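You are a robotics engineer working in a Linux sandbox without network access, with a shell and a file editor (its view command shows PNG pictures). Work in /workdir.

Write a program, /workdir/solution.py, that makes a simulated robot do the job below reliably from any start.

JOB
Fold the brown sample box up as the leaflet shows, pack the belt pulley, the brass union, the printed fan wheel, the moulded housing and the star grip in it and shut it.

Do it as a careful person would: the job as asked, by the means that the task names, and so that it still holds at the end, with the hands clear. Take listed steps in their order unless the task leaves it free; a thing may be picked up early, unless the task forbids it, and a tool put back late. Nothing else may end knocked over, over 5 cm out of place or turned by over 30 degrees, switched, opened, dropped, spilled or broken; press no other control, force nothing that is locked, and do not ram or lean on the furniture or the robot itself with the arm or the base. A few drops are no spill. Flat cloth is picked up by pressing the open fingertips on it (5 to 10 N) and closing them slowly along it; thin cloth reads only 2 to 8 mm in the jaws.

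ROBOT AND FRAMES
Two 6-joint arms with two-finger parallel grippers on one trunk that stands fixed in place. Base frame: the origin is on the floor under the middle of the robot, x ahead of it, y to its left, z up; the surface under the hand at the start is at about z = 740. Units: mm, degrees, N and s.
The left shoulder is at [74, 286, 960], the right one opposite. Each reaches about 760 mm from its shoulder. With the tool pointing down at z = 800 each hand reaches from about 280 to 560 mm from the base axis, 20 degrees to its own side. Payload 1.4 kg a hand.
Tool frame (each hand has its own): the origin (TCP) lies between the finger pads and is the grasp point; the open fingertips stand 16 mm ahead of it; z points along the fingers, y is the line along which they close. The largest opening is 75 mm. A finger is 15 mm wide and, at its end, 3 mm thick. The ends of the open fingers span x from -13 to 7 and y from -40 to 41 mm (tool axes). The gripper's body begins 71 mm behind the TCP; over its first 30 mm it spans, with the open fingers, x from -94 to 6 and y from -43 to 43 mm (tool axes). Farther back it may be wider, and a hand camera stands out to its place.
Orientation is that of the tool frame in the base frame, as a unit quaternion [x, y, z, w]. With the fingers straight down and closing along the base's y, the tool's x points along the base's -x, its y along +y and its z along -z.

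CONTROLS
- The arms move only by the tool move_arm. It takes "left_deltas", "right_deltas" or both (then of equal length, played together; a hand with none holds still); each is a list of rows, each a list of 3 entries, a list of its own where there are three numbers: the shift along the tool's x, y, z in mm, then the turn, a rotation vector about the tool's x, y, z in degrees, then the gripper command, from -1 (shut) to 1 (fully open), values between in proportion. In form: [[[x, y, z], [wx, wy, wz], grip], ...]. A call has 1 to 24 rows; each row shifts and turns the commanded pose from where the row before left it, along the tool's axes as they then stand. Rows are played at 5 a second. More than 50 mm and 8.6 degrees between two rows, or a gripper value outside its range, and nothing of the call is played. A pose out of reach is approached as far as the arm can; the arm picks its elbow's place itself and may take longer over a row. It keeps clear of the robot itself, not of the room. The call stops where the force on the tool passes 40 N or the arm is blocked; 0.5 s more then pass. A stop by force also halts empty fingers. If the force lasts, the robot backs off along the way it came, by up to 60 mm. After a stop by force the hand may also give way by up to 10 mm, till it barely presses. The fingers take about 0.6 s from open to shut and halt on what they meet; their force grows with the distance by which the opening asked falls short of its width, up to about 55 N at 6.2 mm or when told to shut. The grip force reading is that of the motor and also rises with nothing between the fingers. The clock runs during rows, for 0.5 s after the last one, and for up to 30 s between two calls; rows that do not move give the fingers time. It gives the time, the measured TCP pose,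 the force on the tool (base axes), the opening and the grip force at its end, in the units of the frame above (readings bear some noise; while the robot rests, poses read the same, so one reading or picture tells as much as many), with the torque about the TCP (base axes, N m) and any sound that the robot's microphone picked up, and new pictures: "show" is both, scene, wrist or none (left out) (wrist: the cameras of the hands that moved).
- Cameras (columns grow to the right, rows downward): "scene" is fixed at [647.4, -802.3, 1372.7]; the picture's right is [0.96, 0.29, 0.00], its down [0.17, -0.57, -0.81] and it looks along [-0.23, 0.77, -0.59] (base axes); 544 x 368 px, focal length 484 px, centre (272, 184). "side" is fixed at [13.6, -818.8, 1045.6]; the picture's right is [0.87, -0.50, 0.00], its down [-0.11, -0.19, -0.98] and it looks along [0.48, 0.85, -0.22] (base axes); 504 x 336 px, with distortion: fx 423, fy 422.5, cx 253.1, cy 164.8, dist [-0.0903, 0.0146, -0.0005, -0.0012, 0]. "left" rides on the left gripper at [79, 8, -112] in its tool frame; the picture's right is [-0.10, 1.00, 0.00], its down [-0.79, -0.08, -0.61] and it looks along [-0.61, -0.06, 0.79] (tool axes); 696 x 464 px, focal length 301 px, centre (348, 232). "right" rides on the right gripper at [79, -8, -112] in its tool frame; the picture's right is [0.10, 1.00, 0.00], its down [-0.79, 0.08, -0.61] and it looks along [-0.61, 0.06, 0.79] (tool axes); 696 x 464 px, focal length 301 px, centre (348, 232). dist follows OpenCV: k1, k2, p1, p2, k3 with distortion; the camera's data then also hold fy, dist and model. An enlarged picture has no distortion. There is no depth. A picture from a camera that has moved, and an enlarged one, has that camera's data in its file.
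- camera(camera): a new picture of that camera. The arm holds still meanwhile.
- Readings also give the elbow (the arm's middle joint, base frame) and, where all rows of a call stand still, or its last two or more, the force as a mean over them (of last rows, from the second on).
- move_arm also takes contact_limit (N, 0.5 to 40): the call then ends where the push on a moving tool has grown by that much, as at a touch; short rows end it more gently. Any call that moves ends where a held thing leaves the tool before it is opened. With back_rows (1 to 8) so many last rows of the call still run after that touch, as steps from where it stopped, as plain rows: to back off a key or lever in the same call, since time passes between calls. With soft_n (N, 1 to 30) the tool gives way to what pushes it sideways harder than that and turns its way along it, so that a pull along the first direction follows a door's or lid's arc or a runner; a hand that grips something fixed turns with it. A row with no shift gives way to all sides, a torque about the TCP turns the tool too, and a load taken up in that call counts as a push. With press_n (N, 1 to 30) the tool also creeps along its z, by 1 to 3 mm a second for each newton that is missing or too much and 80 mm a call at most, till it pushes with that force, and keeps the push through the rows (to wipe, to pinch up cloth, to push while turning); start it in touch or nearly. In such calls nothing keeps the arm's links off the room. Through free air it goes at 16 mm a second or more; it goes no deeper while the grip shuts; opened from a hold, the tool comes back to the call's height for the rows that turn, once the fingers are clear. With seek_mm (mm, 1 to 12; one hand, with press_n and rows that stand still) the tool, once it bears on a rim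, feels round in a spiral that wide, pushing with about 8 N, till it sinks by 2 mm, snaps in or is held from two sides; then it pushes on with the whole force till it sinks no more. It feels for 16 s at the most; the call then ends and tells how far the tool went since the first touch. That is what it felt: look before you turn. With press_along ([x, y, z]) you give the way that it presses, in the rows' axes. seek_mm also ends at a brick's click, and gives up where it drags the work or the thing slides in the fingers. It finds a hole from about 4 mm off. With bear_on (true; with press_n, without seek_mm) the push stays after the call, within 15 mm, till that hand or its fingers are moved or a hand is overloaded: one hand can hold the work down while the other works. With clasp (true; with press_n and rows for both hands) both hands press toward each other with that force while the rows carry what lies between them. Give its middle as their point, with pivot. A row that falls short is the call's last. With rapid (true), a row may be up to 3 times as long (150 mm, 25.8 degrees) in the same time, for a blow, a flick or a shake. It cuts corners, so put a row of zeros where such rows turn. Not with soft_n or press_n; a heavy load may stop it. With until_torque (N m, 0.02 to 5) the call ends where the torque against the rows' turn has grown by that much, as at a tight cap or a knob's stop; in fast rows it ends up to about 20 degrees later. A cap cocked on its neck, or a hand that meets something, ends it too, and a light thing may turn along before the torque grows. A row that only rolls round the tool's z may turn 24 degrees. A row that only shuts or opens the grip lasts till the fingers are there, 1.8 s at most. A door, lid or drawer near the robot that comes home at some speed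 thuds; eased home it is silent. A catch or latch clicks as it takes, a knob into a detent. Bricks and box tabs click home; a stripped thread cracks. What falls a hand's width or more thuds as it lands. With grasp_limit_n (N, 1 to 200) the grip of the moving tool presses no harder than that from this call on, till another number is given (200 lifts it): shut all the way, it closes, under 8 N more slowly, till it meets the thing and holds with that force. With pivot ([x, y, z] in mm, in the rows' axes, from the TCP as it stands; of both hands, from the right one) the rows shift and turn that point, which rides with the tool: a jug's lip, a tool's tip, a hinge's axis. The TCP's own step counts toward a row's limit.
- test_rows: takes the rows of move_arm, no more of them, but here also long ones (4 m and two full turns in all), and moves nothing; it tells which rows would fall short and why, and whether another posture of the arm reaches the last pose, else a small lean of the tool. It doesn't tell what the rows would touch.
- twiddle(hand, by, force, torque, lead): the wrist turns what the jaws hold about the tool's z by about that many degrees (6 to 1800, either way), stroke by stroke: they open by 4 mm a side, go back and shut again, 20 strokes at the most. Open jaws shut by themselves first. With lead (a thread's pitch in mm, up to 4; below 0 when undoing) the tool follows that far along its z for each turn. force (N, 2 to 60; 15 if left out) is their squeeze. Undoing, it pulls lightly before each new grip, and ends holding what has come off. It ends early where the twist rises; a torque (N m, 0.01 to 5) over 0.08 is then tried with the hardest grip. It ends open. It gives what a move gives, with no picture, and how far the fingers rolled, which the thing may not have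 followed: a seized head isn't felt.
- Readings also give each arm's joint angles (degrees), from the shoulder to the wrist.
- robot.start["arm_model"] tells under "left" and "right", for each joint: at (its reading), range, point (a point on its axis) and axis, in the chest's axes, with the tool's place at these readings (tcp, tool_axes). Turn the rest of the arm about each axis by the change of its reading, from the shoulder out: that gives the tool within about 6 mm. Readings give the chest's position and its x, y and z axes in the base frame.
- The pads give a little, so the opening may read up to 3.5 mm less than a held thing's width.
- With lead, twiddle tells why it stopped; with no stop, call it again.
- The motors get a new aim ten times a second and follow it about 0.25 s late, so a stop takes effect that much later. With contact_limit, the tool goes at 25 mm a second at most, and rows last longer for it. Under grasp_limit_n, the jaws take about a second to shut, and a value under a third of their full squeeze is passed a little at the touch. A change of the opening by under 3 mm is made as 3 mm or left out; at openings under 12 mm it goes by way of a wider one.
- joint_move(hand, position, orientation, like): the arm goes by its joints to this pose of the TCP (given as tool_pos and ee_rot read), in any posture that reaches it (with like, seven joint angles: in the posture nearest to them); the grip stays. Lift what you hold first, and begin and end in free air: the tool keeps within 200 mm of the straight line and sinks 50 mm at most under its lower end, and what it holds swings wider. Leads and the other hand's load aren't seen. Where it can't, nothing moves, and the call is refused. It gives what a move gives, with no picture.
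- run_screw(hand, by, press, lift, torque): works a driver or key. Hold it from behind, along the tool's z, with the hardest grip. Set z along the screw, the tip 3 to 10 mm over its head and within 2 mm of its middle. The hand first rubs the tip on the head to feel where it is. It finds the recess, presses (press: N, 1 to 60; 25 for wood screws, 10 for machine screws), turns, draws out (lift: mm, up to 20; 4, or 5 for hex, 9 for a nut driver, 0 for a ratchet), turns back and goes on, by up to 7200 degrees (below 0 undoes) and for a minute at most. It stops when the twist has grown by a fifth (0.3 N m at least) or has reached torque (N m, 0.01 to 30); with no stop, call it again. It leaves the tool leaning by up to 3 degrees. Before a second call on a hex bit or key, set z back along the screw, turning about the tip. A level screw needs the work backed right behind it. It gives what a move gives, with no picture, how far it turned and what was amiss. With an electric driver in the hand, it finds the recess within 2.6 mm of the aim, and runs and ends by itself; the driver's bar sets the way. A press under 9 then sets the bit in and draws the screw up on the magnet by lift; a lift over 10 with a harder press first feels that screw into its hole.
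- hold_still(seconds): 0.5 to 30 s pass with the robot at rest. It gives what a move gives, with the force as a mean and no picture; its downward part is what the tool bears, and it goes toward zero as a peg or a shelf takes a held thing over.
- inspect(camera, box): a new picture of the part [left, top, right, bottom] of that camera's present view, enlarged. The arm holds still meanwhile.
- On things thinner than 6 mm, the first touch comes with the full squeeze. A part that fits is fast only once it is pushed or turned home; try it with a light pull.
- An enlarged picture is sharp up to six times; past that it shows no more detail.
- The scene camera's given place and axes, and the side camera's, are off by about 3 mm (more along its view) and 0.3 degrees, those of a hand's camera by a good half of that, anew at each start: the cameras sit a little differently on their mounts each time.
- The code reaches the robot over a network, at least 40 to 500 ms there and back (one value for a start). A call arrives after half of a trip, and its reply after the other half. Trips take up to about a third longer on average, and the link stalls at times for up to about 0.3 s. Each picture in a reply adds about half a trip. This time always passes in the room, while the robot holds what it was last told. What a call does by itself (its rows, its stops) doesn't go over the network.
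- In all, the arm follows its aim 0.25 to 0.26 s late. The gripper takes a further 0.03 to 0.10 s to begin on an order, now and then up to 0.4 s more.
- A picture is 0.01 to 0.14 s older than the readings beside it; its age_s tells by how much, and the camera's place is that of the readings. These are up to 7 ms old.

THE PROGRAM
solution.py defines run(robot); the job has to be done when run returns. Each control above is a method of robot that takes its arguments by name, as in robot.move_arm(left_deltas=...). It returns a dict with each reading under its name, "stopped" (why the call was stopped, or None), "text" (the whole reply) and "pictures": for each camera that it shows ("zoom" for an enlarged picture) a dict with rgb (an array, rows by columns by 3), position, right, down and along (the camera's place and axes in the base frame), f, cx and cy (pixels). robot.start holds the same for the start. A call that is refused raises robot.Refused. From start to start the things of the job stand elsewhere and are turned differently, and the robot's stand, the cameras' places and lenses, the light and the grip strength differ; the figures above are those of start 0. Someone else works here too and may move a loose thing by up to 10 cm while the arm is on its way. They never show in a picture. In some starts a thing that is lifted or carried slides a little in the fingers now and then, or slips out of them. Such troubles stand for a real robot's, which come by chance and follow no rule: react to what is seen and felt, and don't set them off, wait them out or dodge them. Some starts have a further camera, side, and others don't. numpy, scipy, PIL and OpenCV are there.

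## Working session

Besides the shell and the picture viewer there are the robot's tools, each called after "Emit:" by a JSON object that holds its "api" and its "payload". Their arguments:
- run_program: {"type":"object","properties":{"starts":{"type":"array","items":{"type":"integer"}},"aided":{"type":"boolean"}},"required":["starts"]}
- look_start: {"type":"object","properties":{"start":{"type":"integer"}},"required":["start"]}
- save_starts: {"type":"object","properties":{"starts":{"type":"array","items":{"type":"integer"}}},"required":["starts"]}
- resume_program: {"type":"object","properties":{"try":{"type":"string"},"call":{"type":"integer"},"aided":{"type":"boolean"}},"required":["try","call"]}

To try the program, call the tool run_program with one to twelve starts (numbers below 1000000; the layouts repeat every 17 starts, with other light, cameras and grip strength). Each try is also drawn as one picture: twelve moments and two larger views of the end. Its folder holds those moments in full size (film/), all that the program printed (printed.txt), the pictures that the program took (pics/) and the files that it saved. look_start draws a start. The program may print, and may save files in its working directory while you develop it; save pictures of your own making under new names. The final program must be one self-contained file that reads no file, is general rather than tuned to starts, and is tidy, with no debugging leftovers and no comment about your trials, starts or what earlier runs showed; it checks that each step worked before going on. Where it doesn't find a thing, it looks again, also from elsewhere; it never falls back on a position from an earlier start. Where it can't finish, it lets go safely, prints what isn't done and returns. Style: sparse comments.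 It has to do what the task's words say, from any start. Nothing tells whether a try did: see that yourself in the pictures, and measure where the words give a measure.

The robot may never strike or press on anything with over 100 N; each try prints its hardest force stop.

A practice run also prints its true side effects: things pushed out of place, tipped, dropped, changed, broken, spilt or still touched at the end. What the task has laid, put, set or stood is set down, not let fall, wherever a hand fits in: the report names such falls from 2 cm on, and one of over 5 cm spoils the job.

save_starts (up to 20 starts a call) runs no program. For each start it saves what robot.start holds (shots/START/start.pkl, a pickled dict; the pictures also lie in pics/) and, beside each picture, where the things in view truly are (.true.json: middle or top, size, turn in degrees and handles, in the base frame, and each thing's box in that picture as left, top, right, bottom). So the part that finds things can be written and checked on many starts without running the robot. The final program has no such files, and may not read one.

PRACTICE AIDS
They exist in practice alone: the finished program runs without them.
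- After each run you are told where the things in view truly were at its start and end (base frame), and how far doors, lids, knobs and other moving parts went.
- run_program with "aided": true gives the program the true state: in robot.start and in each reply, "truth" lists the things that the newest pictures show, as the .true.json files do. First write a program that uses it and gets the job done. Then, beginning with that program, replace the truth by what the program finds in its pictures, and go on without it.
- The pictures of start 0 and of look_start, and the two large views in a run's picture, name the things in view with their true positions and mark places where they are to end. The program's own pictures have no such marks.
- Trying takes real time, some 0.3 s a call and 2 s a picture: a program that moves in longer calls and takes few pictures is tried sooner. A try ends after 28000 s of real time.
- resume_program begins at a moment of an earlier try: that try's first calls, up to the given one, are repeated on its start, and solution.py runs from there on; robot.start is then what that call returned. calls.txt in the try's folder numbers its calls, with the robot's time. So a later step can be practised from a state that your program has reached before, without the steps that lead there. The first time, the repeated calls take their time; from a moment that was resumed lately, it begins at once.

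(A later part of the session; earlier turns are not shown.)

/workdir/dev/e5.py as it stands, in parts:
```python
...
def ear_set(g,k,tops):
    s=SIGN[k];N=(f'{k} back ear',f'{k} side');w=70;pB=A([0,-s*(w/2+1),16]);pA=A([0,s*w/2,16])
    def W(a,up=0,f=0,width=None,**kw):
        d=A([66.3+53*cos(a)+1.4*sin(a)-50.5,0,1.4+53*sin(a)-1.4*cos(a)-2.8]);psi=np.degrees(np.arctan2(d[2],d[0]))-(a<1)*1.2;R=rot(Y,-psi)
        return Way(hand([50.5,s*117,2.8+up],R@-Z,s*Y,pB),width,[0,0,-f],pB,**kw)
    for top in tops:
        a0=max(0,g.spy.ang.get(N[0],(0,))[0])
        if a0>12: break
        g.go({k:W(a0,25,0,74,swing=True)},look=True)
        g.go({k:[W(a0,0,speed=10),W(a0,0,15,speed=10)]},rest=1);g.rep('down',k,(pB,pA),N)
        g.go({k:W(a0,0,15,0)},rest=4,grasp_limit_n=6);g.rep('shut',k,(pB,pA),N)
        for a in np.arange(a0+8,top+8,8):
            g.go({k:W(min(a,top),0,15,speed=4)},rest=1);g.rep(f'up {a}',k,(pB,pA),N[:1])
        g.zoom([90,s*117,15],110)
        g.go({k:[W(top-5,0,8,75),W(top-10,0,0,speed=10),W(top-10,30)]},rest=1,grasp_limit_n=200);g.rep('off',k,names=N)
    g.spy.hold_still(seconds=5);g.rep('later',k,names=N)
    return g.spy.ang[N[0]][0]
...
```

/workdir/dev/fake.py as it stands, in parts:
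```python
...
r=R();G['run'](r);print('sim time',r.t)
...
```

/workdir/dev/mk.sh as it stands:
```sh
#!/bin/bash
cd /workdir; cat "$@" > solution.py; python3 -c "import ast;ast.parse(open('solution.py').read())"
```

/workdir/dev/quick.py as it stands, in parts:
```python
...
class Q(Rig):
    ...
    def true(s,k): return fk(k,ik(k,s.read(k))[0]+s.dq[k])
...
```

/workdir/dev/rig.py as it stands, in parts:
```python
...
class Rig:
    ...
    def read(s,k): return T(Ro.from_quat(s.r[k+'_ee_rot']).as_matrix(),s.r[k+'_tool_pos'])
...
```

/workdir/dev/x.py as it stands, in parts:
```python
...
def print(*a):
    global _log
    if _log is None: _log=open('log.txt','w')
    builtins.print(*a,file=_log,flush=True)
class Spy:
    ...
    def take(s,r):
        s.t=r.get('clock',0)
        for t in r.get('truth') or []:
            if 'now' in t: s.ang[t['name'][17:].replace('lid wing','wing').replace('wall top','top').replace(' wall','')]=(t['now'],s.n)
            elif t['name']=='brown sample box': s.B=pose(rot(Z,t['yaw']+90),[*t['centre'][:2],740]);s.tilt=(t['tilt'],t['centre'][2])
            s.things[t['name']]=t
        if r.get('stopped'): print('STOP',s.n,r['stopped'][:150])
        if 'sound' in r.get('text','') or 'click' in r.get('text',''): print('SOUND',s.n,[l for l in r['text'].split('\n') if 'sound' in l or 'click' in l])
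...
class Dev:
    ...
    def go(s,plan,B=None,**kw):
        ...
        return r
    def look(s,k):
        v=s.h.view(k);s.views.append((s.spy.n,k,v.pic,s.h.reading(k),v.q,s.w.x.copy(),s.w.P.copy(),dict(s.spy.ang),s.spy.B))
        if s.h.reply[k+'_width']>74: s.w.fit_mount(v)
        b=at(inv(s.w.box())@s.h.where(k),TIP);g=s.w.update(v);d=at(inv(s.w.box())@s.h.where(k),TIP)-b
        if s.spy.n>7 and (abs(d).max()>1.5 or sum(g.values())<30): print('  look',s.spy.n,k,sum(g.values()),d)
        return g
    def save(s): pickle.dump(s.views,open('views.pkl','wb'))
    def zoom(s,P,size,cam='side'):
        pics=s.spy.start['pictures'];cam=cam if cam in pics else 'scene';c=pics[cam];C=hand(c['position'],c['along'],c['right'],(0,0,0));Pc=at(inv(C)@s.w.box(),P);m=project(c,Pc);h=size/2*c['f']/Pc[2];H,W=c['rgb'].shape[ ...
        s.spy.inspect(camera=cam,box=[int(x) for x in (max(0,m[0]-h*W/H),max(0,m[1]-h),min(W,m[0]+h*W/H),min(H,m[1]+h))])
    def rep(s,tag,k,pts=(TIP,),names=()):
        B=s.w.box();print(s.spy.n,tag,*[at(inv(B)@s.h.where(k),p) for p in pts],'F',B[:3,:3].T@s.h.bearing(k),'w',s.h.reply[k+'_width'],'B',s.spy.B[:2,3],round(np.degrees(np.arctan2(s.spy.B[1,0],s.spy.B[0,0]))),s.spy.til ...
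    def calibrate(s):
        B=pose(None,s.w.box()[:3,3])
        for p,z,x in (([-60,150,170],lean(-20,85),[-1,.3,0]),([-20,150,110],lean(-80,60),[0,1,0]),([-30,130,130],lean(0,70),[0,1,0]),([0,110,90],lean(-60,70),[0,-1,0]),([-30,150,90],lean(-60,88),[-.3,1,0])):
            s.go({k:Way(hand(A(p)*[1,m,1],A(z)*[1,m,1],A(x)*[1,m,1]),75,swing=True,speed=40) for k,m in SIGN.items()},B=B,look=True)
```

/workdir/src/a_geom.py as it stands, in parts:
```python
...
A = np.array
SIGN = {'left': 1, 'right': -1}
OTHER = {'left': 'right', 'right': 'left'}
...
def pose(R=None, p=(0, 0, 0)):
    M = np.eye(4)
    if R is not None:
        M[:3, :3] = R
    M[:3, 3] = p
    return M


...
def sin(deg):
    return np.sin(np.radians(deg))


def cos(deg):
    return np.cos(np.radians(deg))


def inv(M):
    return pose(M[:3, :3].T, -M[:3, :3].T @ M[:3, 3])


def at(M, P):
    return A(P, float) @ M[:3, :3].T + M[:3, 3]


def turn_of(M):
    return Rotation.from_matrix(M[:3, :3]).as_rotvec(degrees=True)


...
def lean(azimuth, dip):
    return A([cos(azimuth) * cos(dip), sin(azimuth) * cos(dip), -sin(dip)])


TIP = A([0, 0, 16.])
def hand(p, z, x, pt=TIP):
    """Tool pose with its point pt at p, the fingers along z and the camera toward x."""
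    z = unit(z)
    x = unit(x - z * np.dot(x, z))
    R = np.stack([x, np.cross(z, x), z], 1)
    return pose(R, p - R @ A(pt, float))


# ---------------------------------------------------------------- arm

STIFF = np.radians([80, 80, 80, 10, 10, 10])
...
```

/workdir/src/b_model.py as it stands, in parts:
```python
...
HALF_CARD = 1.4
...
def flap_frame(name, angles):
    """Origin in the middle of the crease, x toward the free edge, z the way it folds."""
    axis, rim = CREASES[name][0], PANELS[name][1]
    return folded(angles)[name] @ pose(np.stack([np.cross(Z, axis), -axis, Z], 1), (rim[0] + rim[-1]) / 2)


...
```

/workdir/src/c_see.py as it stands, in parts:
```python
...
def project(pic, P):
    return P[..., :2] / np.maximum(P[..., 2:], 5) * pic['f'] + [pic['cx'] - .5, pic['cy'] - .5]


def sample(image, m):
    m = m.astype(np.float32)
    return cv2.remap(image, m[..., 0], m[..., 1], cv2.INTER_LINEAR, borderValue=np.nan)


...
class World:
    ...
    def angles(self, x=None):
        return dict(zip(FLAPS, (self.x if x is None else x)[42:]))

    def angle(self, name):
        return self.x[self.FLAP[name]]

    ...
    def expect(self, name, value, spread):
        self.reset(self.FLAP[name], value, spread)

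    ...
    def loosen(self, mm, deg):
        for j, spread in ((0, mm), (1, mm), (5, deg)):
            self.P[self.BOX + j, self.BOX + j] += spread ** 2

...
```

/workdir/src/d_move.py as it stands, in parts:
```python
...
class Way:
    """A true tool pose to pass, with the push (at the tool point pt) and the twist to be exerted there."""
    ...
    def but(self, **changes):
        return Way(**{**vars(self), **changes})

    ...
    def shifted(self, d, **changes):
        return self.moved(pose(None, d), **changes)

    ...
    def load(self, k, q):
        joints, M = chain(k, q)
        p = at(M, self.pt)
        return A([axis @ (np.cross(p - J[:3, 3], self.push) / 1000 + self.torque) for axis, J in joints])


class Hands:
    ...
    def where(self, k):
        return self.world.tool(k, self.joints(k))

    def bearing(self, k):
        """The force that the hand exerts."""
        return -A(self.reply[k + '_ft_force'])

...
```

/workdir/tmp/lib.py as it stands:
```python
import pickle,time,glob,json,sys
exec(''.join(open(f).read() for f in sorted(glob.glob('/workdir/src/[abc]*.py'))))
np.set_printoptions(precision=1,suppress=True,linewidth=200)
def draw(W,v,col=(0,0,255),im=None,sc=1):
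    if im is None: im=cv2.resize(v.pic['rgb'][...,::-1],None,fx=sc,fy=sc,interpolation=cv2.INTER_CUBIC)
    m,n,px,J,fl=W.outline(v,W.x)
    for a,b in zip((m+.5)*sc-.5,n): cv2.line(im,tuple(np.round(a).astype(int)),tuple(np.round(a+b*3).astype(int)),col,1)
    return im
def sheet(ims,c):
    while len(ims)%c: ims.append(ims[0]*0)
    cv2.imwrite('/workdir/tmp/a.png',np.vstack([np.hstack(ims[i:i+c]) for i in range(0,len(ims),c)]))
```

View /workdir/tmp/a.png

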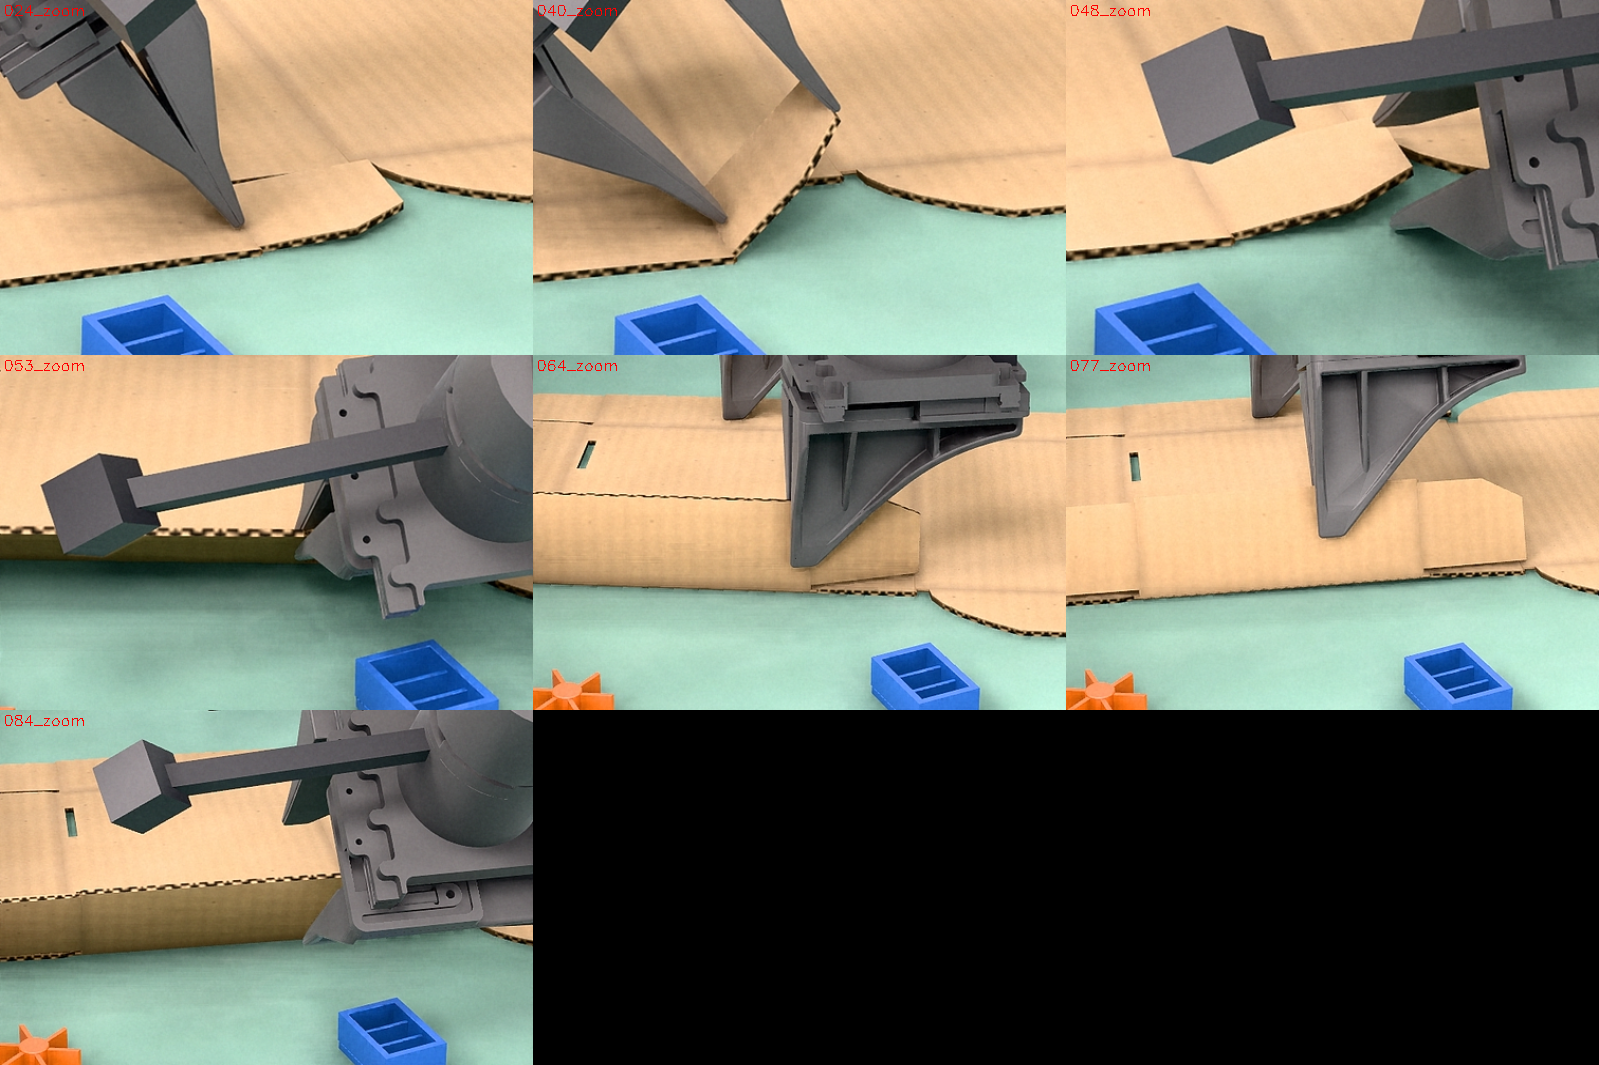

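```bash
cd /workdir
python3 - <<'E'
s=open('/workdir/dev/x.py').read()
s=s.replace("""        if r.get('stopped'):""","""        for l in r.get('text','').split('\\n'):
            if ('short' in l or 'clear of' in l) and 'truth' not in l and not r.get('stopped'): print('SHORT',s.n,l[:200])
        if r.get('stopped'):""")
s=s.replace("""    def look(s,k):
""","""    def sync(s,sd=3):
        for n,(a,i) in s.spy.ang.items():
            n={'lid flap':'tuck'}.get(n,n)
            if i==s.spy.n and abs(a-s.w.angle(n))>.5: s.w.expect(n,a,sd)
    def look(s,k):
        s.sync()
        if s.spy.n>7: s.w.loosen(2,1)
""")
s=s.replace("""print(s.spy.n,tag,*[at(inv(B)@s.h.where(k),p) for p in pts],'F',B[:3,:3].T@s.h.bearing(k),'w',s.h.reply[k+'_width'],'B',s.spy.B[:2,3],round(np.degrees(np.arctan2(s.spy.B[1,0],s.spy.B[0,0]))),s.spy.tilt,s.spy.a(*names))""",
"""I=lambda v:' '.join(f'{x:.0f}' for x in v);D=inv(B)@s.spy.B;print(s.spy.n,tag,'|',*[I(at(inv(B)@s.h.where(k),p))+' |' for p in pts],'F',I(B[:3,:3].T@s.h.bearing(k)),'| dB',I([*D[:2,3],turn_of(D)[2],s.spy.tilt[0]]),'|',*s.spy.a(*names).values())""")
open('/workdir/dev/x.py','w').write(s)
s=open('/workdir/src/a_geom.py').read()
s=s.replace('''# ---------------------------------------------------------------- arm
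''','''def finger_points(width=0):
    """Points on the long edges of both fingers."""
    z = np.arange(16, -56, -1.)
    back, thick = (np.interp(-z, [-16, -13, 12, 32, 52], v) for v in ([-4, -9, -33, -52, -98], [2, 2.5, 6, 14, 22]))
    front = np.interp(-z, [-16, -13], [3, 5])
    return np.vstack([np.c_[x, s * (width / 2 + y), z] for x in (back, front) for y in (0 * z, thick) for s in (1, -1)])


# ---------------------------------------------------------------- arm
''')
open('/workdir/src/a_geom.py','w').write(s)
E
cat > dev/e6.py <<'E'
def FF(g,name,a): return flap_frame(name,{**g.w.angles(),name:a})
def holder(o,u,v,z,f=0,side=0,el=50,**kw):
    s=SIGN[o];return Way(hand([u,v,z],lean(-s*90,el),-X),0,[0,-s*side,-f],**kw)
def touch(R,F,r,s,length,gap=0,half=99):
    M=pose(R,at(F,[r,s,0])-R@TIP);P=at(inv(F)@M,finger_points());inside=(P[:,0]<length)&(abs(P[:,1])<half);i=np.argmax(np.where(inside,P[:,2],-1e9))
    return pose(None,-F[:3,2]*(P[i,2]+HALF_CARD+gap))@M,finger_points()[i]
def side(g,k,w,N0,top):
    s=SIGN[k];o=OTHER[k];n=f'{k} side';tilt=6 if w else 12;R=hand([0,0,0],lean(-s*90,90-tilt),-X)[:3,:3]
    inward=np.sign(R[1,1]*-s);pt=A([0,-inward*w/2 if w else inward*2,16]);F0=FF(g,n,0)
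    def E(a,out=0,up=0,slide=0,push=(0,0,0),**kw):
        p=at(FF(g,n,a),[45.6,0,-1.4])+F0[:3,0]*out+Z*up+R[:,2]*slide;return Way(pose(R,p-R@pt),w,push,pt,**kw)
    def force(a):
        T=4*min(a/12,1);Nn=np.interp(a,[0,12,20,30,45,60],[N0,N0,N0*.8,6,4.5,4]);return -F0[:3,0]*Nn+Z*(T-Nn*sin(a))/cos(a)*(a<40)
    g.go({k:E(0,8,25,swing=True),o:holder(o,0,-s*20,35,swing=True)},look=True)
    g.go({o:[holder(o,0,-s*20,5,speed=10),holder(o,0,-s*20,4,17,-4,speed=10)],k:[E(0,4,8,speed=10),E(0,4,0,push=[0,0,-2],speed=5)]},rest=1);g.rep('down',k,(pt,))
    g.go({k:E(0,push=force(0)-Z*2,speed=8)},rest=1);g.rep('in',k,(pt,),[n])
    for grp in ((6,12),(20,30),(45,60,72)):
        g.go({k:[E(a,slide=np.interp(a,[20,60],[0,12]),push=force(a),speed=5) for a in grp]},rest=1);g.rep(f'a{grp[-1]}',k,(pt,),[n])
    if g.spy.ang[n][0]<40: return False
    g.zoom([0,s*100,20],130)
    if w: g.go({k:[E(60,20,0,12),E(60,20,30).but(width=0),E(60,20,0,12).but(width=0)]})
    def T(a,gap=0,f=3,**kw):
        F=FF(g,n,a);M,p=touch(R,F,35,0,45.6,gap);return Way(M,0,F[:3,2]*f,p,**kw)
    for grp in ((75,90,105,120),(135,150),(160,),(170,)):
        if grp[0]>top: break
        g.go({k:[T(a,speed=8) for a in grp]},rest=1);g.rep(f'a{grp[-1]}',k,names=[n])
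    g.zoom([0,s*80,20],130);a=grp[-1] if grp[0]<=top else top
    g.go({k:[T(b,0,0,speed=15) for b in (140,110,85,60)]+[T(60,0,0).shifted([0,s*10,50])]},rest=1);g.rep('rest',k,names=[n]);g.sync();return True
def ear(g,k,end,top):
    s=SIGN[k];n=f'{k} {end} ear';e=1 if end=='back' else -1;g.sync();N=[n,f'{k} side']
    R=hand([0,0,0],lean(-s*90,85),-X)[:3,:3]
    def T(a,gap=0,f=.8,up=0,**kw):
        F=FF(g,n,a);sg=np.sign(F[2,1]);M,p=touch(R,F,34,sg*5,55,gap,20);return Way(M,0,F[:3,2]*f,p,**kw).shifted(Z*up)
    g.go({k:[T(0,10,0,40),T(0,10,0,speed=15)]})
    for grp in ((0,20,40,60,80,100,120),(135,150),(top,)):
        g.go({k:[T(a,speed=10) for a in grp]},rest=1);g.rep(f'{end} ear {grp[-1]}',k,names=N)
    g.zoom([e*60,s*80,20],130)
    g.go({k:[T(b,0,0,speed=15) for b in (135,110,85,60)]+[T(60,0,0,40)]},rest=1);g.rep('rest',k,names=N)
def run(robot):
    g=Dev(robot);g.calibrate();w,N0,top={415:(0,9,170),392:(0,11,160),404:(70,9,170),384:(70,11,160)}[round(g.spy.B[0,3])]
    if side(g,'right',w,N0,top):
        for end in ('front','back'): ear(g,'right',end,top)
    g.zoom([0,0,20],300,'scene');g.save()
E
dev/mk.sh src/[a-d]*.py dev/x.py dev/e6.py; for n in 4 12 8 13; do python3 dev/fake.py $n 80 | awk 'NR<5'; done
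```

```text
sim time 69.2
LIMIT 26 right [18.3 78.7 13.8 86.2 85.2 15.3] -4.865587222103272
LIMIT 26 right [18.3 78.9 22.4 77.4 85.2 15.3] 1.4658499946858683
LIMIT 27 right [19.3 82.9 13.8 81.9 85.2 16.3] -1.2937530454532862
sim time 70.6
LIMIT 31 right [29.5 77.9 13.8 86.1 85.6 27.6] -2.940450913286213
sim time 68.10000000000001
sim time 71.7
```

```bash
cd /workdir; sed -i 's/R=hand(\[0,0,0\],lean(-s\*90,85),-X)/R=hand([0,0,0],lean(-s*90,85)+.3*X,-X)/' dev/e6.py; dev/mk.sh src/[a-d]*.py dev/x.py dev/e6.py; for n in 4 12 8 13; do python3 dev/fake.py $n 80 | awk 'NR<5'; done
```

```text
sim time 69.8
sim time 71.00000000000001
sim time 68.5
sim time 72.3
```

Emit:
{"api": "run_program", "payload": {"starts": [4,8,13,12], "aided": true}}

```text
start 4: the program ran to its end; ended at 46 s after 14 calls; force stops 0; side effects: return box is still touched; picture: runs/020_start4/film.png
truly, at the start (base frame, mm): brown sample box middle [415.0, -12.0, 741.0], turned -87.0 degrees; belt pulley middle [312.0, 252.0, 748.0], turned -93.0 degrees; brown sample box inside top [417.0, -12.0, 743.0], turned -87.0 degrees; brass union middle [420.0, 229.0, 749.0], turned -16.0 degrees; printed fan wheel middle [243.0, -194.0, 749.0], turned -96.0 degrees; moulded housing middle [393.0, -239.0, 748.0], turned 61.0 degrees; star grip middle [308.0, -313.0, 749.0], turned -71.0 degrees; brown sample box left front ear middle [314.0, 96.0, 741.0], turned to -0.0 degrees (shut 90.0, open 0.0); brown sample box left side middle [408.0, 102.0, 741.0], turned to 0.0 degrees (shut 90.0, open 0.0); brown sample box front wall middle [324.0, -18.0, 741.0], turned to -0.0 degrees (shut 90.0, open 0.0); brown sample box wall top middle [298.0, -20.0, 741.0], turned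 to -0.0 degrees (shut 90.0, open 0.0); brown sample box inner wall middle [272.0, -21.0, 741.0], turned to 0.0 degrees (shut 90.0, open 0.0); brown sample box right front ear middle [328.0, -132.0, 741.0], turned to -0.0 degrees (shut 90.0, open 0.0); brown sample box left back ear middle [499.0, 107.0, 741.0], turned to 0.0 degrees (shut 90.0, open 0.0); brown sample box back wall middle [507.0, -7.0, 741.0], turned to -0.0 degrees (shut 90.0, open 0.0); brown sample box right side middle [422.0, -126.0, 741.0], turned to 0.0 degrees (shut 90.0, open 0.0)
truly, at the end (base frame, mm): brown sample box middle [415.0, -11.0, 741.0], turned -86.0 degrees; belt pulley middle [312.0, 252.0, 748.0], turned -93.0 degrees; brown sample box inside top [417.0, -11.0, 743.0], turned -86.0 degrees; brass union middle [420.0, 229.0, 749.0], turned -16.0 degrees; printed fan wheel middle [243.0, -194.0, 749.0], turned -96.0 degrees; moulded housing middle [393.0, -239.0, 748.0], turned 61.0 degrees; star grip middle [308.0, -313.0, 749.0], turned -71.0 degrees; brown sample box right side middle [422.0, -125.0, 741.0], turned to 0.0 degrees (shut 90.0, open 0.0); brown sample box left side middle [408.0, 103.0, 741.0], turned to 0.0 degrees (shut 90.0, open 0.0); brown sample box front wall middle [324.0, -17.0, 741.0], turned to 0.0 degrees (shut 90.0, open 0.0); brown sample box back wall middle [507.0, -5.0, 741.0], turned to 0.0 degrees (shut 90.0, open 0.0); brown sample box right back ear middle [513.0, -119.0, 742.0], turned to 0.1 degrees (shut 90.0, open 0.0); brown sample box right front ear middle [328.0, -131.0, 742.0], turned to 0.0 degrees (shut 90.0, open 0.0); brown sample box wall top middle [298.0, -18.0, 742.0], turned to -0.0 degrees (shut 90.0, open 0.0);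 brown sample box left front ear middle [314.0, 97.0, 742.0], turned to 0.0 degrees (shut 90.0, open 0.0); brown sample box left back ear middle [499.0, 108.0, 742.0], turned to 0.1 degrees (shut 90.0, open 0.0)
truly, parts that move: brown sample box left front ear turns from 90 (shut) to 0 (open) degrees: -0 at the start, -0 to -0 on the way, 0 at the end; brown sample box left side turns from 90 (shut) to 0 (open) degrees: 0 at the start, 0 to 0 on the way, 0 at the end; brown sample box front wall turns from 90 (shut) to 0 (open) degrees: -0 at the start, -0 to -0 on the way, 0 at the end; brown sample box wall top turns from 90 (shut) to 0 (open) degrees: -0 at the start, -0 to -0 on the way, -0 at the end; brown sample box inner wall turns from 90 (shut) to 0 (open) degrees: 0 at the start, 0 to 0 on the way, 0 at the end; brown sample box right front ear turns from 90 (shut) to 0 (open) degrees: -0 at the start, -0 to -0 on the way, 0 at the end; brown sample box left back ear turns from 90 (shut) to 0 (open) degrees: 0 at the start, 0 to 0.1 on the way, 0.1 at the end; brown sample box back wall turns from 90 (shut) to 0 (open) degrees: -0 at the start, -0 to -0 on the way, 0 at the end

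start 8: the program ran to its end; ended at 39 s after 14 calls; force stops 0; side effects: return box is still touched; picture: runs/020_start8/film.png
truly, at the start (base frame, mm): brown sample box middle [392.0, -5.0, 741.0], turned -97.0 degrees; belt pulley middle [305.0, 290.0, 748.0], turned -91.0 degrees; brown sample box inside top [394.0, -5.0, 743.0], turned -97.0 degrees; brass union middle [390.0, 301.0, 749.0], turned -5.0 degrees; printed fan wheel middle [242.0, -178.0, 749.0], turned -111.0 degrees; moulded housing middle [409.0, -207.0, 748.0], turned 101.0 degrees; star grip middle [349.0, -298.0, 749.0], turned -94.0 degrees; brown sample box left front ear middle [313.0, 120.0, 741.0], turned to -0.0 degrees (shut 90.0, open 0.0); brown sample box left side middle [407.0, 108.0, 741.0], turned to 0.0 degrees (shut 90.0, open 0.0); brown sample box front wall middle [301.0, 6.0, 741.0], turned to -0.0 degrees (shut 90.0, open 0.0); brown sample box wall top middle [276.0, 9.0, 741.0], turned to -0.0 degrees (shut 90.0, open 0.0); brown sample box inner wall middle [250.0, 13.0, 741.0], turned to 0.0 degrees (shut 90.0, open 0.0); brown sample box left back ear middle [497.0, 96.0, 741.0], turned to 0.0 degrees (shut 90.0, open 0.0); brown sample box right front ear middle [284.0, -107.0, 741.0], turned to -0.0 degrees (shut 90.0, open 0.0); brown sample box right side middle [378.0, -119.0, 741.0], turned to 0.0 degrees (shut 90.0, open 0.0); brown sample box back wall middle [483.0, -17.0, 741.0], turned to -0.0 degrees (shut 90.0, open 0.0)
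truly, at the end (base frame, mm): brown sample box middle [394.0, 5.0, 741.0], turned -97.0 degrees; belt pulley middle [305.0, 290.0, 748.0], turned -91.0 degrees; brown sample box inside top [396.0, 4.0, 743.0], turned -97.0 degrees; brass union middle [390.0, 301.0, 749.0], turned -5.0 degrees; printed fan wheel middle [242.0, -178.0, 749.0], turned -111.0 degrees; moulded housing middle [409.0, -207.0, 748.0], turned 101.0 degrees; star grip middle [349.0, -298.0, 749.0], turned -94.0 degrees; brown sample box right side middle [381.0, -109.0, 742.0], turned to 0.5 degrees (shut 90.0, open 0.0); brown sample box left side middle [408.0, 118.0, 742.0], turned to 0.1 degrees (shut 90.0, open 0.0); brown sample box front wall middle [303.0, 15.0, 742.0], turned to 0.1 degrees (shut 90.0, open 0.0); brown sample box back wall middle [486.0, -6.0, 741.0], turned to 0.1 degrees (shut 90.0, open 0.0); brown sample box right back ear middle [472.0, -119.0, 742.0], turned to 0.3 degrees (shut 90.0, open 0.0); brown sample box right front ear middle [288.0, -98.0, 742.0], turned to 0.1 degrees (shut 90.0, open 0.0); brown sample box wall top middle [278.0, 18.0, 742.0], turned to -0.0 degrees (shut 90.0, open 0.0); brown sample box left front ear middle [314.0, 129.0, 742.0], turned to 0.2 degrees (shut 90.0, open 0.0); brown sample box left back ear middle [498.0, 107.0, 742.0], turned to 0.1 degrees (shut 90.0, open 0.0)
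truly, parts that move: brown sample box left front ear turns from 90 (shut) to 0 (open) degrees: -0 at the start, -0 to 0.2 on the way, 0.2 at the end; brown sample box left side turns from 90 (shut) to 0 (open) degrees: 0 at the start, 0 to 0.1 on the way, 0.1 at the end; brown sample box front wall turns from 90 (shut) to 0 (open) degrees: -0 at the start, -0 to 0.1 on the way, 0.1 at the end; brown sample box wall top turns from 90 (shut) to 0 (open) degrees: -0 at the start, -0 to -0 on the way, -0 at the end; brown sample box inner wall turns from 90 (shut) to 0 (open) degrees: 0 at the start, 0 to 0 on the way, 0 at the end; brown sample box left back ear turns from 90 (shut) to 0 (open) degrees: 0 at the start, 0 to 0.1 on the way, 0.1 at the end; brown sample box right front ear turns from 90 (shut) to 0 (open) degrees: -0 at the start, -0 to 0.1 on the way, 0.1 at the end; brown sample box right side turns from 90 (shut) to 0 (open) degrees: 0 at the start, 0 to 0.5 on the way, 0.5 at the end

start 13: the program ran to its end; ended at 41 s after 14 calls; force stops 0; side effects: return box is still touched; picture: runs/020_start13/film.png
truly, at the start (base frame, mm): brown sample box middle [404.0, -59.0, 741.0], turned -89.0 degrees; belt pulley middle [320.0, 217.0, 748.0], turned -58.0 degrees; brown sample box inside top [406.0, -59.0, 743.0], turned -89.0 degrees; brass union middle [452.0, 261.0, 749.0], turned -21.0 degrees; printed fan wheel middle [285.0, -249.0, 749.0], turned -98.0 degrees; moulded housing middle [430.0, -262.0, 748.0], turned 105.0 degrees; star grip middle [356.0, -331.0, 749.0], turned -88.0 degrees; brown sample box right front ear middle [313.0, -175.0, 741.0], turned to -0.0 degrees (shut 90.0, open 0.0);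 brown sample box right side middle [407.0, -173.0, 741.0], turned to 0.0 degrees (shut 90.0, open 0.0); brown sample box left front ear middle [307.0, 53.0, 741.0], turned to -0.0 degrees (shut 90.0, open 0.0); brown sample box front wall middle [312.0, -61.0, 741.0], turned to -0.0 degrees (shut 90.0, open 0.0); brown sample box wall top middle [286.0, -62.0, 741.0], turned to -0.0 degrees (shut 90.0, open 0.0); brown sample box inner wall middle [261.0, -62.0, 741.0], turned to 0.0 degrees (shut 90.0, open 0.0); brown sample box right back ear middle [498.0, -170.0, 741.0], turned to 0.0 degrees (shut 90.0, open 0.0); brown sample box left side middle [401.0, 55.0, 741.0], turned to 0.0 degrees (shut 90.0, open 0.0); brown sample box back wall middle [496.0, -56.0, 741.0], turned to -0.0 degrees (shut 90.0, open 0.0)
truly, at the end (base frame, mm): brown sample box middle [405.0, -55.0, 741.0], turned -88.0 degrees; belt pulley middle [320.0, 217.0, 748.0], turned -58.0 degrees; brown sample box inside top [406.0, -55.0, 743.0], turned -88.0 degrees; brass union middle [452.0, 261.0, 749.0], turned -21.0 degrees; printed fan wheel middle [285.0, -249.0, 749.0], turned -98.0 degrees; moulded housing middle [430.0, -262.0, 748.0], turned 105.0 degrees; star grip middle [356.0, -331.0, 749.0], turned -88.0 degrees; brown sample box left side middle [402.0, 59.0, 741.0], turned to 0.1 degrees (shut 90.0, open 0.0); brown sample box right side middle [408.0, -169.0, 742.0], turned to 0.5 degrees (shut 90.0, open 0.0); brown sample box front wall middle [313.0, -57.0, 742.0], turned to 0.0 degrees (shut 90.0, open 0.0); brown sample box back wall middle [496.0, -52.0, 741.0], turned to 0.1 degrees (shut 90.0, open 0.0); brown sample box wall top middle [287.0, -58.0, 742.0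], turned to -0.0 degrees (shut 90.0, open 0.0); brown sample box right back ear middle [499.0, -166.0, 742.0], turned to 0.1 degrees (shut 90.0, open 0.0); brown sample box left front ear middle [307.0, 57.0, 742.0], turned to 0.1 degrees (shut 90.0, open 0.0); brown sample box left back ear middle [493.0, 62.0, 742.0], turned to 0.1 degrees (shut 90.0, open 0.0); brown sample box right front ear middle [314.0, -171.0, 742.0], turned to 0.1 degrees (shut 90.0, open 0.0)
truly, parts that move: brown sample box right front ear turns from 90 (shut) to 0 (open) degrees: -0 at the start, -0 to 0.1 on the way, 0.1 at the end; brown sample box right side turns from 90 (shut) to 0 (open) degrees: 0 at the start, 0 to 0.5 on the way, 0.5 at the end; brown sample box left front ear turns from 90 (shut) to 0 (open) degrees: -0 at the start, -0 to 0.1 on the way, 0.1 at the end; brown sample box front wall turns from 90 (shut) to 0 (open) degrees: -0 at the start, -0 to -0 on the way, 0 at the end; brown sample box wall top turns from 90 (shut) to 0 (open) degrees: -0 at the start, -0 to -0 on the way, -0 at the end; brown sample box inner wall turns from 90 (shut) to 0 (open) degrees: 0 at the start, 0 to 0 on the way, 0 at the end; brown sample box right back ear turns from 90 (shut) to 0 (open) degrees: 0 at the start, 0 to 0.1 on the way, 0.1 at the end; brown sample box left side turns from 90 (shut) to 0 (open) degrees: 0 at the start, 0 to 0.1 on the way, 0.1 at the end

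start 12: the program ran to its end; ended at 43 s after 14 calls; force stops 0; side effects: return box is still touched; picture: runs/020_start12/film.png
truly, at the start (base frame, mm): brown sample box middle [384.0, 44.0, 741.0], turned -88.0 degrees; belt pulley middle [307.0, 280.0, 748.0], turned -70.0 degrees; brown sample box inside top [385.0, 45.0, 743.0], turned -88.0 degrees; brass union middle [472.0, 298.0, 749.0], turned -17.0 degrees; printed fan wheel middle [322.0, -202.0, 749.0], turned -103.0 degrees; moulded housing middle [427.0, -160.0, 748.0], turned 89.0 degrees; star grip middle [350.0, -282.0, 749.0], turned -93.0 degrees; brown sample box right front ear middle [293.0, -73.0, 741.0], turned to -0.0 degrees (shut 90.0, open 0.0); brown sample box right side middle [387.0, -70.0, 741.0], turned to 0.0 degrees (shut 90.0, open 0.0); brown sample box left front ear middle [286.0, 155.0, 741.0], turned to -0.0 degrees (shut 90.0, open 0.0); brown sample box left side middle [380.0, 159.0, 741.0], turned to 0.0 degrees (shut 90.0, open 0.0); brown sample box front wall middle [292.0, 41.0, 741.0], turned to -0.0 degrees (shut 90.0, open 0.0); brown sample box wall top middle [266.0, 41.0, 741.0], turned to -0.0 degrees (shut 90.0, open 0.0); brown sample box inner wall middle [241.0, 40.0, 741.0], turned to 0.0 degrees (shut 90.0, open 0.0); brown sample box right back ear middle [479.0, -66.0, 741.0], turned to 0.0 degrees (shut 90.0, open 0.0); brown sample box left back ear middle [471.0, 161.0, 741.0], turned to 0.0 degrees (shut 90.0, open 0.0)
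truly, at the end (base frame, mm): brown sample box middle [384.0, 52.0, 741.0], turned -88.0 degrees; belt pulley middle [307.0, 280.0, 748.0], turned -70.0 degrees; brown sample box inside top [386.0, 52.0, 743.0], turned -88.0 degrees; brass union middle [472.0, 298.0, 749.0], turned -17.0 degrees; printed fan wheel middle [322.0, -202.0, 749.0], turned -103.0 degrees; moulded housing middle [427.0, -160.0, 748.0], turned 89.0 degrees; star grip middle [350.0, -282.0, 749.0], turned -93.0 degrees; brown sample box right side middle [389.0, -62.0, 741.0], turned to 0.0 degrees (shut 90.0, open 0.0); brown sample box left side middle [380.0, 167.0, 741.0], turned to 0.1 degrees (shut 90.0, open 0.0); brown sample box front wall middle [292.0, 49.0, 742.0], turned to 0.1 degrees (shut 90.0, open 0.0); brown sample box back wall middle [476.0, 56.0, 742.0], turned to 0.1 degrees (shut 90.0, open 0.0); brown sample box wall top middle [267.0, 48.0, 742.0], turned to -0.0 degrees (shut 90.0, open 0.0); brown sample box right back ear middle [480.0, -58.0, 742.0], turned to 0.1 degrees (shut 90.0, open 0.0); brown sample box left front ear middle [286.0, 163.0, 742.0], turned to 0.2 degrees (shut 90.0, open 0.0); brown sample box left back ear middle [471.0, 170.0, 742.0], turned to 0.1 degrees (shut 90.0, open 0.0); brown sample box right front ear middle [294.0, -65.0, 742.0], turned to 0.1 degrees (shut 90.0, open 0.0)
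truly, parts that move: brown sample box right front ear turns from 90 (shut) to 0 (open) degrees: -0 at the start, -0 to 0.1 on the way, 0.1 at the end; brown sample box right side turns from 90 (shut) to 0 (open) degrees: 0 at the start, 0 to 8.6 on the way, 0 at the end; brown sample box left front ear turns from 90 (shut) to 0 (open) degrees: -0 at the start, -0 to 0.2 on the way, 0.2 at the end; brown sample box left side turns from 90 (shut) to 0 (open) degrees: 0 at the start, 0 to 0.1 on the way, 0.1 at the end; brown sample box front wall turns from 90 (shut) to 0 (open) degrees: -0 at the start, -0 to 0.1 on the way, 0.1 at the end; brown sample box wall top turns from 90 (shut) to 0 (open) degrees: -0 at the start, -0 to -0 on the way, -0 at the end; brown sample box inner wall turns from 90 (shut) to 0 (open) degrees: 0 at the start, 0 to 0 on the way, 0 at the end; brown sample box right back ear turns from 90 (shut) to 0 (open) degrees: 0 at the start, 0 to 0.1 on the way, 0.1 at the end
```

```bash
cd /workdir; dev/lg 4 | cut -c1-220
```

```text
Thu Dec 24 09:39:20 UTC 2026
== runs/020_start12
9 down | 2 -141 0 | F -2 1 -3 | dB 6 -1 -0 0 |
10 in | 1 -129 1 | F -4 9 1 | dB 6 6 -0 0 | 0.0
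11 a12 | 1 -128 7 | F -0 10 2 | dB 6 7 -0 0 | 8.6
12 a30 | 10 -89 29 | F 5 2 -1 | dB 6 7 -0 0 | 0.0
13 a72 | 7 -77 35 | F 3 1 -0 | dB 6 7 -0 0 | 0.0
== runs/020_start13
9 down | -1 -142 1 | F -0 1 -4 | dB 4 -3 -1 0 |
10 in | -1 -133 1 | F -1 8 -2 | dB 5 -0 -1 0 | 0.0
11 a12 | 6 -88 19 | F -2 0 1 | dB 5 1 0 0 | 0.5
12 a30 | 6 -93 24 | F -1 -0 1 | dB 5 1 0 0 | 0.5
13 a72 | 7 -79 36 | F 2 1 1 | dB 5 1 0 0 | 0.5
== runs/020_start4
9 down | -1 -142 1 | F -3 -0 -5 | dB -2 7 0 0 |
10 in | -2 -135 1 | F 1 8 -3 | dB -2 7 0 0 | -0.0
11 a12 | -2 -89 27 | F 0 1 0 | dB -2 8 1 0 | 0.0
12 a30 | 2 -94 32 | F 0 -1 -0 | dB -2 8 1 0 | 0.0
13 a72 | 2 -80 38 | F -0 -1 1 | dB -2 8 1 0 | 0.0
== runs/020_start8
9 down | -2 -142 1 | F 0 1 -4 | dB 12 4 0 0 |
10 in | -1 -129 1 | F 2 9 -2 | dB 13 12 0 0 | 0.0
11 a12 | 10 -77 38 | F -0 0 0 | dB 12 14 0 0 | 0.5
12 a30 | 7 -92 35 | F -1 1 -2 | dB 12 14 0 0 | 0.5
13 a72 | 6 -80 41 | F 1 1 -0 | dB 12 14 0 0 | 0.5
```

```bash
cd /workdir
cat > tmp/lay.py <<'E'
exec(open('/workdir/tmp/lib.py').read())
L={}
for n in range(17):
    th={}
    for f in glob.glob(f'/workdir/shots/{n}/pics/*.true.json'):
        for t in json.load(open(f))['things']: th[t['name']]=t
    st=pickle.load(open(f'/workdir/shots/{n}/start.pkl','rb'));c=st['pictures']['scene'];C=hand(c['position'],c['along'],c['right'],(0,0,0))
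    xs,ys=np.meshgrid(np.arange(100,900,2),np.arange(-100,100,20));m=project(c,at(inv(C),np.dstack([xs,ys,0*xs+740])));im=sample(c['rgb'].astype(np.float32),m)
    xs2,ys2=np.meshgrid(np.arange(100,900,2),[-420,-400,-380,380,400]);im=sample(c['rgb'].astype(np.float32),project(c,at(inv(C),np.dstack([xs2,ys2,0*xs2+740]))));g=(im[...,1]-im[...,0])>15
    edge=np.median([xs2[0][np.argmax(r)] for r in g[:3]])
    b=th['brown sample box'];P=[th[k]['centre'][:2] for k in('belt pulley','brass union','printed fan wheel','moulded housing','star grip') if k in th]
    L[n]=dict(box=(*b['centre'][:2],b['yaw']+90),parts=P,edge=edge);print(n,A(L[n]['box']),edge,A(P).astype(int).tolist())
pickle.dump(L,open('/workdir/tmp/layouts.pkl','wb'))
E
python3 tmp/lay.py
```

```text
0 [437. -69.  30.] 250.0 [[407, 176], [494, 211], [370, -285], [478, -262], [419, -346]]
1 [375. 114.   5.] 296.0 [[332, 293], [472, 333], [320, -176], [460, -194], [368, -252]]
2 [339. -88.  27.] 232.0 [[302, 163], [423, 174], [252, -282], [346, -291], [339, -355]]
3 [409.  54. -18.] 176.0 [[294, 273], [395, 282], [253, -198], [362, -197], [304, -349]]
4 [415. -12.   3.] 174.0 [[312, 252], [420, 229], [243, -194], [393, -239], [308, -313]]
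5 [279. 120.  10.] 150.0 [[248, 306], [384, 323], [255, -187], [353, -193], [307, -301]]
6 [473.  77.   5.] 196.0 [[316, 365], [428, 376], [335, -113], [439, -145], [401, -229]]
7 [347. -33. -20.] 148.0 [[299, 173], [406, 222], [250, -296], [396, -290], [314, -336]]
8 [392.  -5.  -7.] 408.0 [[305, 290], [390, 301], [242, -178], [409, -207], [349, -298]]
9 [443. -13. -27.] 204.0 [[338, 215], [473, 261], [318, -198], [461, -244], [395, -344]]
10 [326.  14. -27.] 422.0 [[267, 270], [421, 280], [274, -223], [348, -210], [343, -292]]
11 [468. -31. -35.] 240.0 [[357, 247], [495, 242], [347, -205], [489, -260], [414, -308]]
12 [384.  44.   2.] 544.0 [[307, 280], [472, 298], [322, -202], [427, -160], [350, -282]]
13 [404. -59.   1.] 198.0 [[320, 217], [452, 261], [285, -249], [430, -262], [356, -331]]
14 [506. -98. -32.] 260.0 [[379, 165], [477, 191], [402, -300], [479, -280], [463, -336]]
15 [355. -99.  26.] 148.0 [[289, 200], [389, 201], [292, -302], [401, -298], [327, -382]]
16 [388. -45.  17.] 244.0 [[374, 206], [501, 222], [400, -249], [460, -258], [440, -394]]
```

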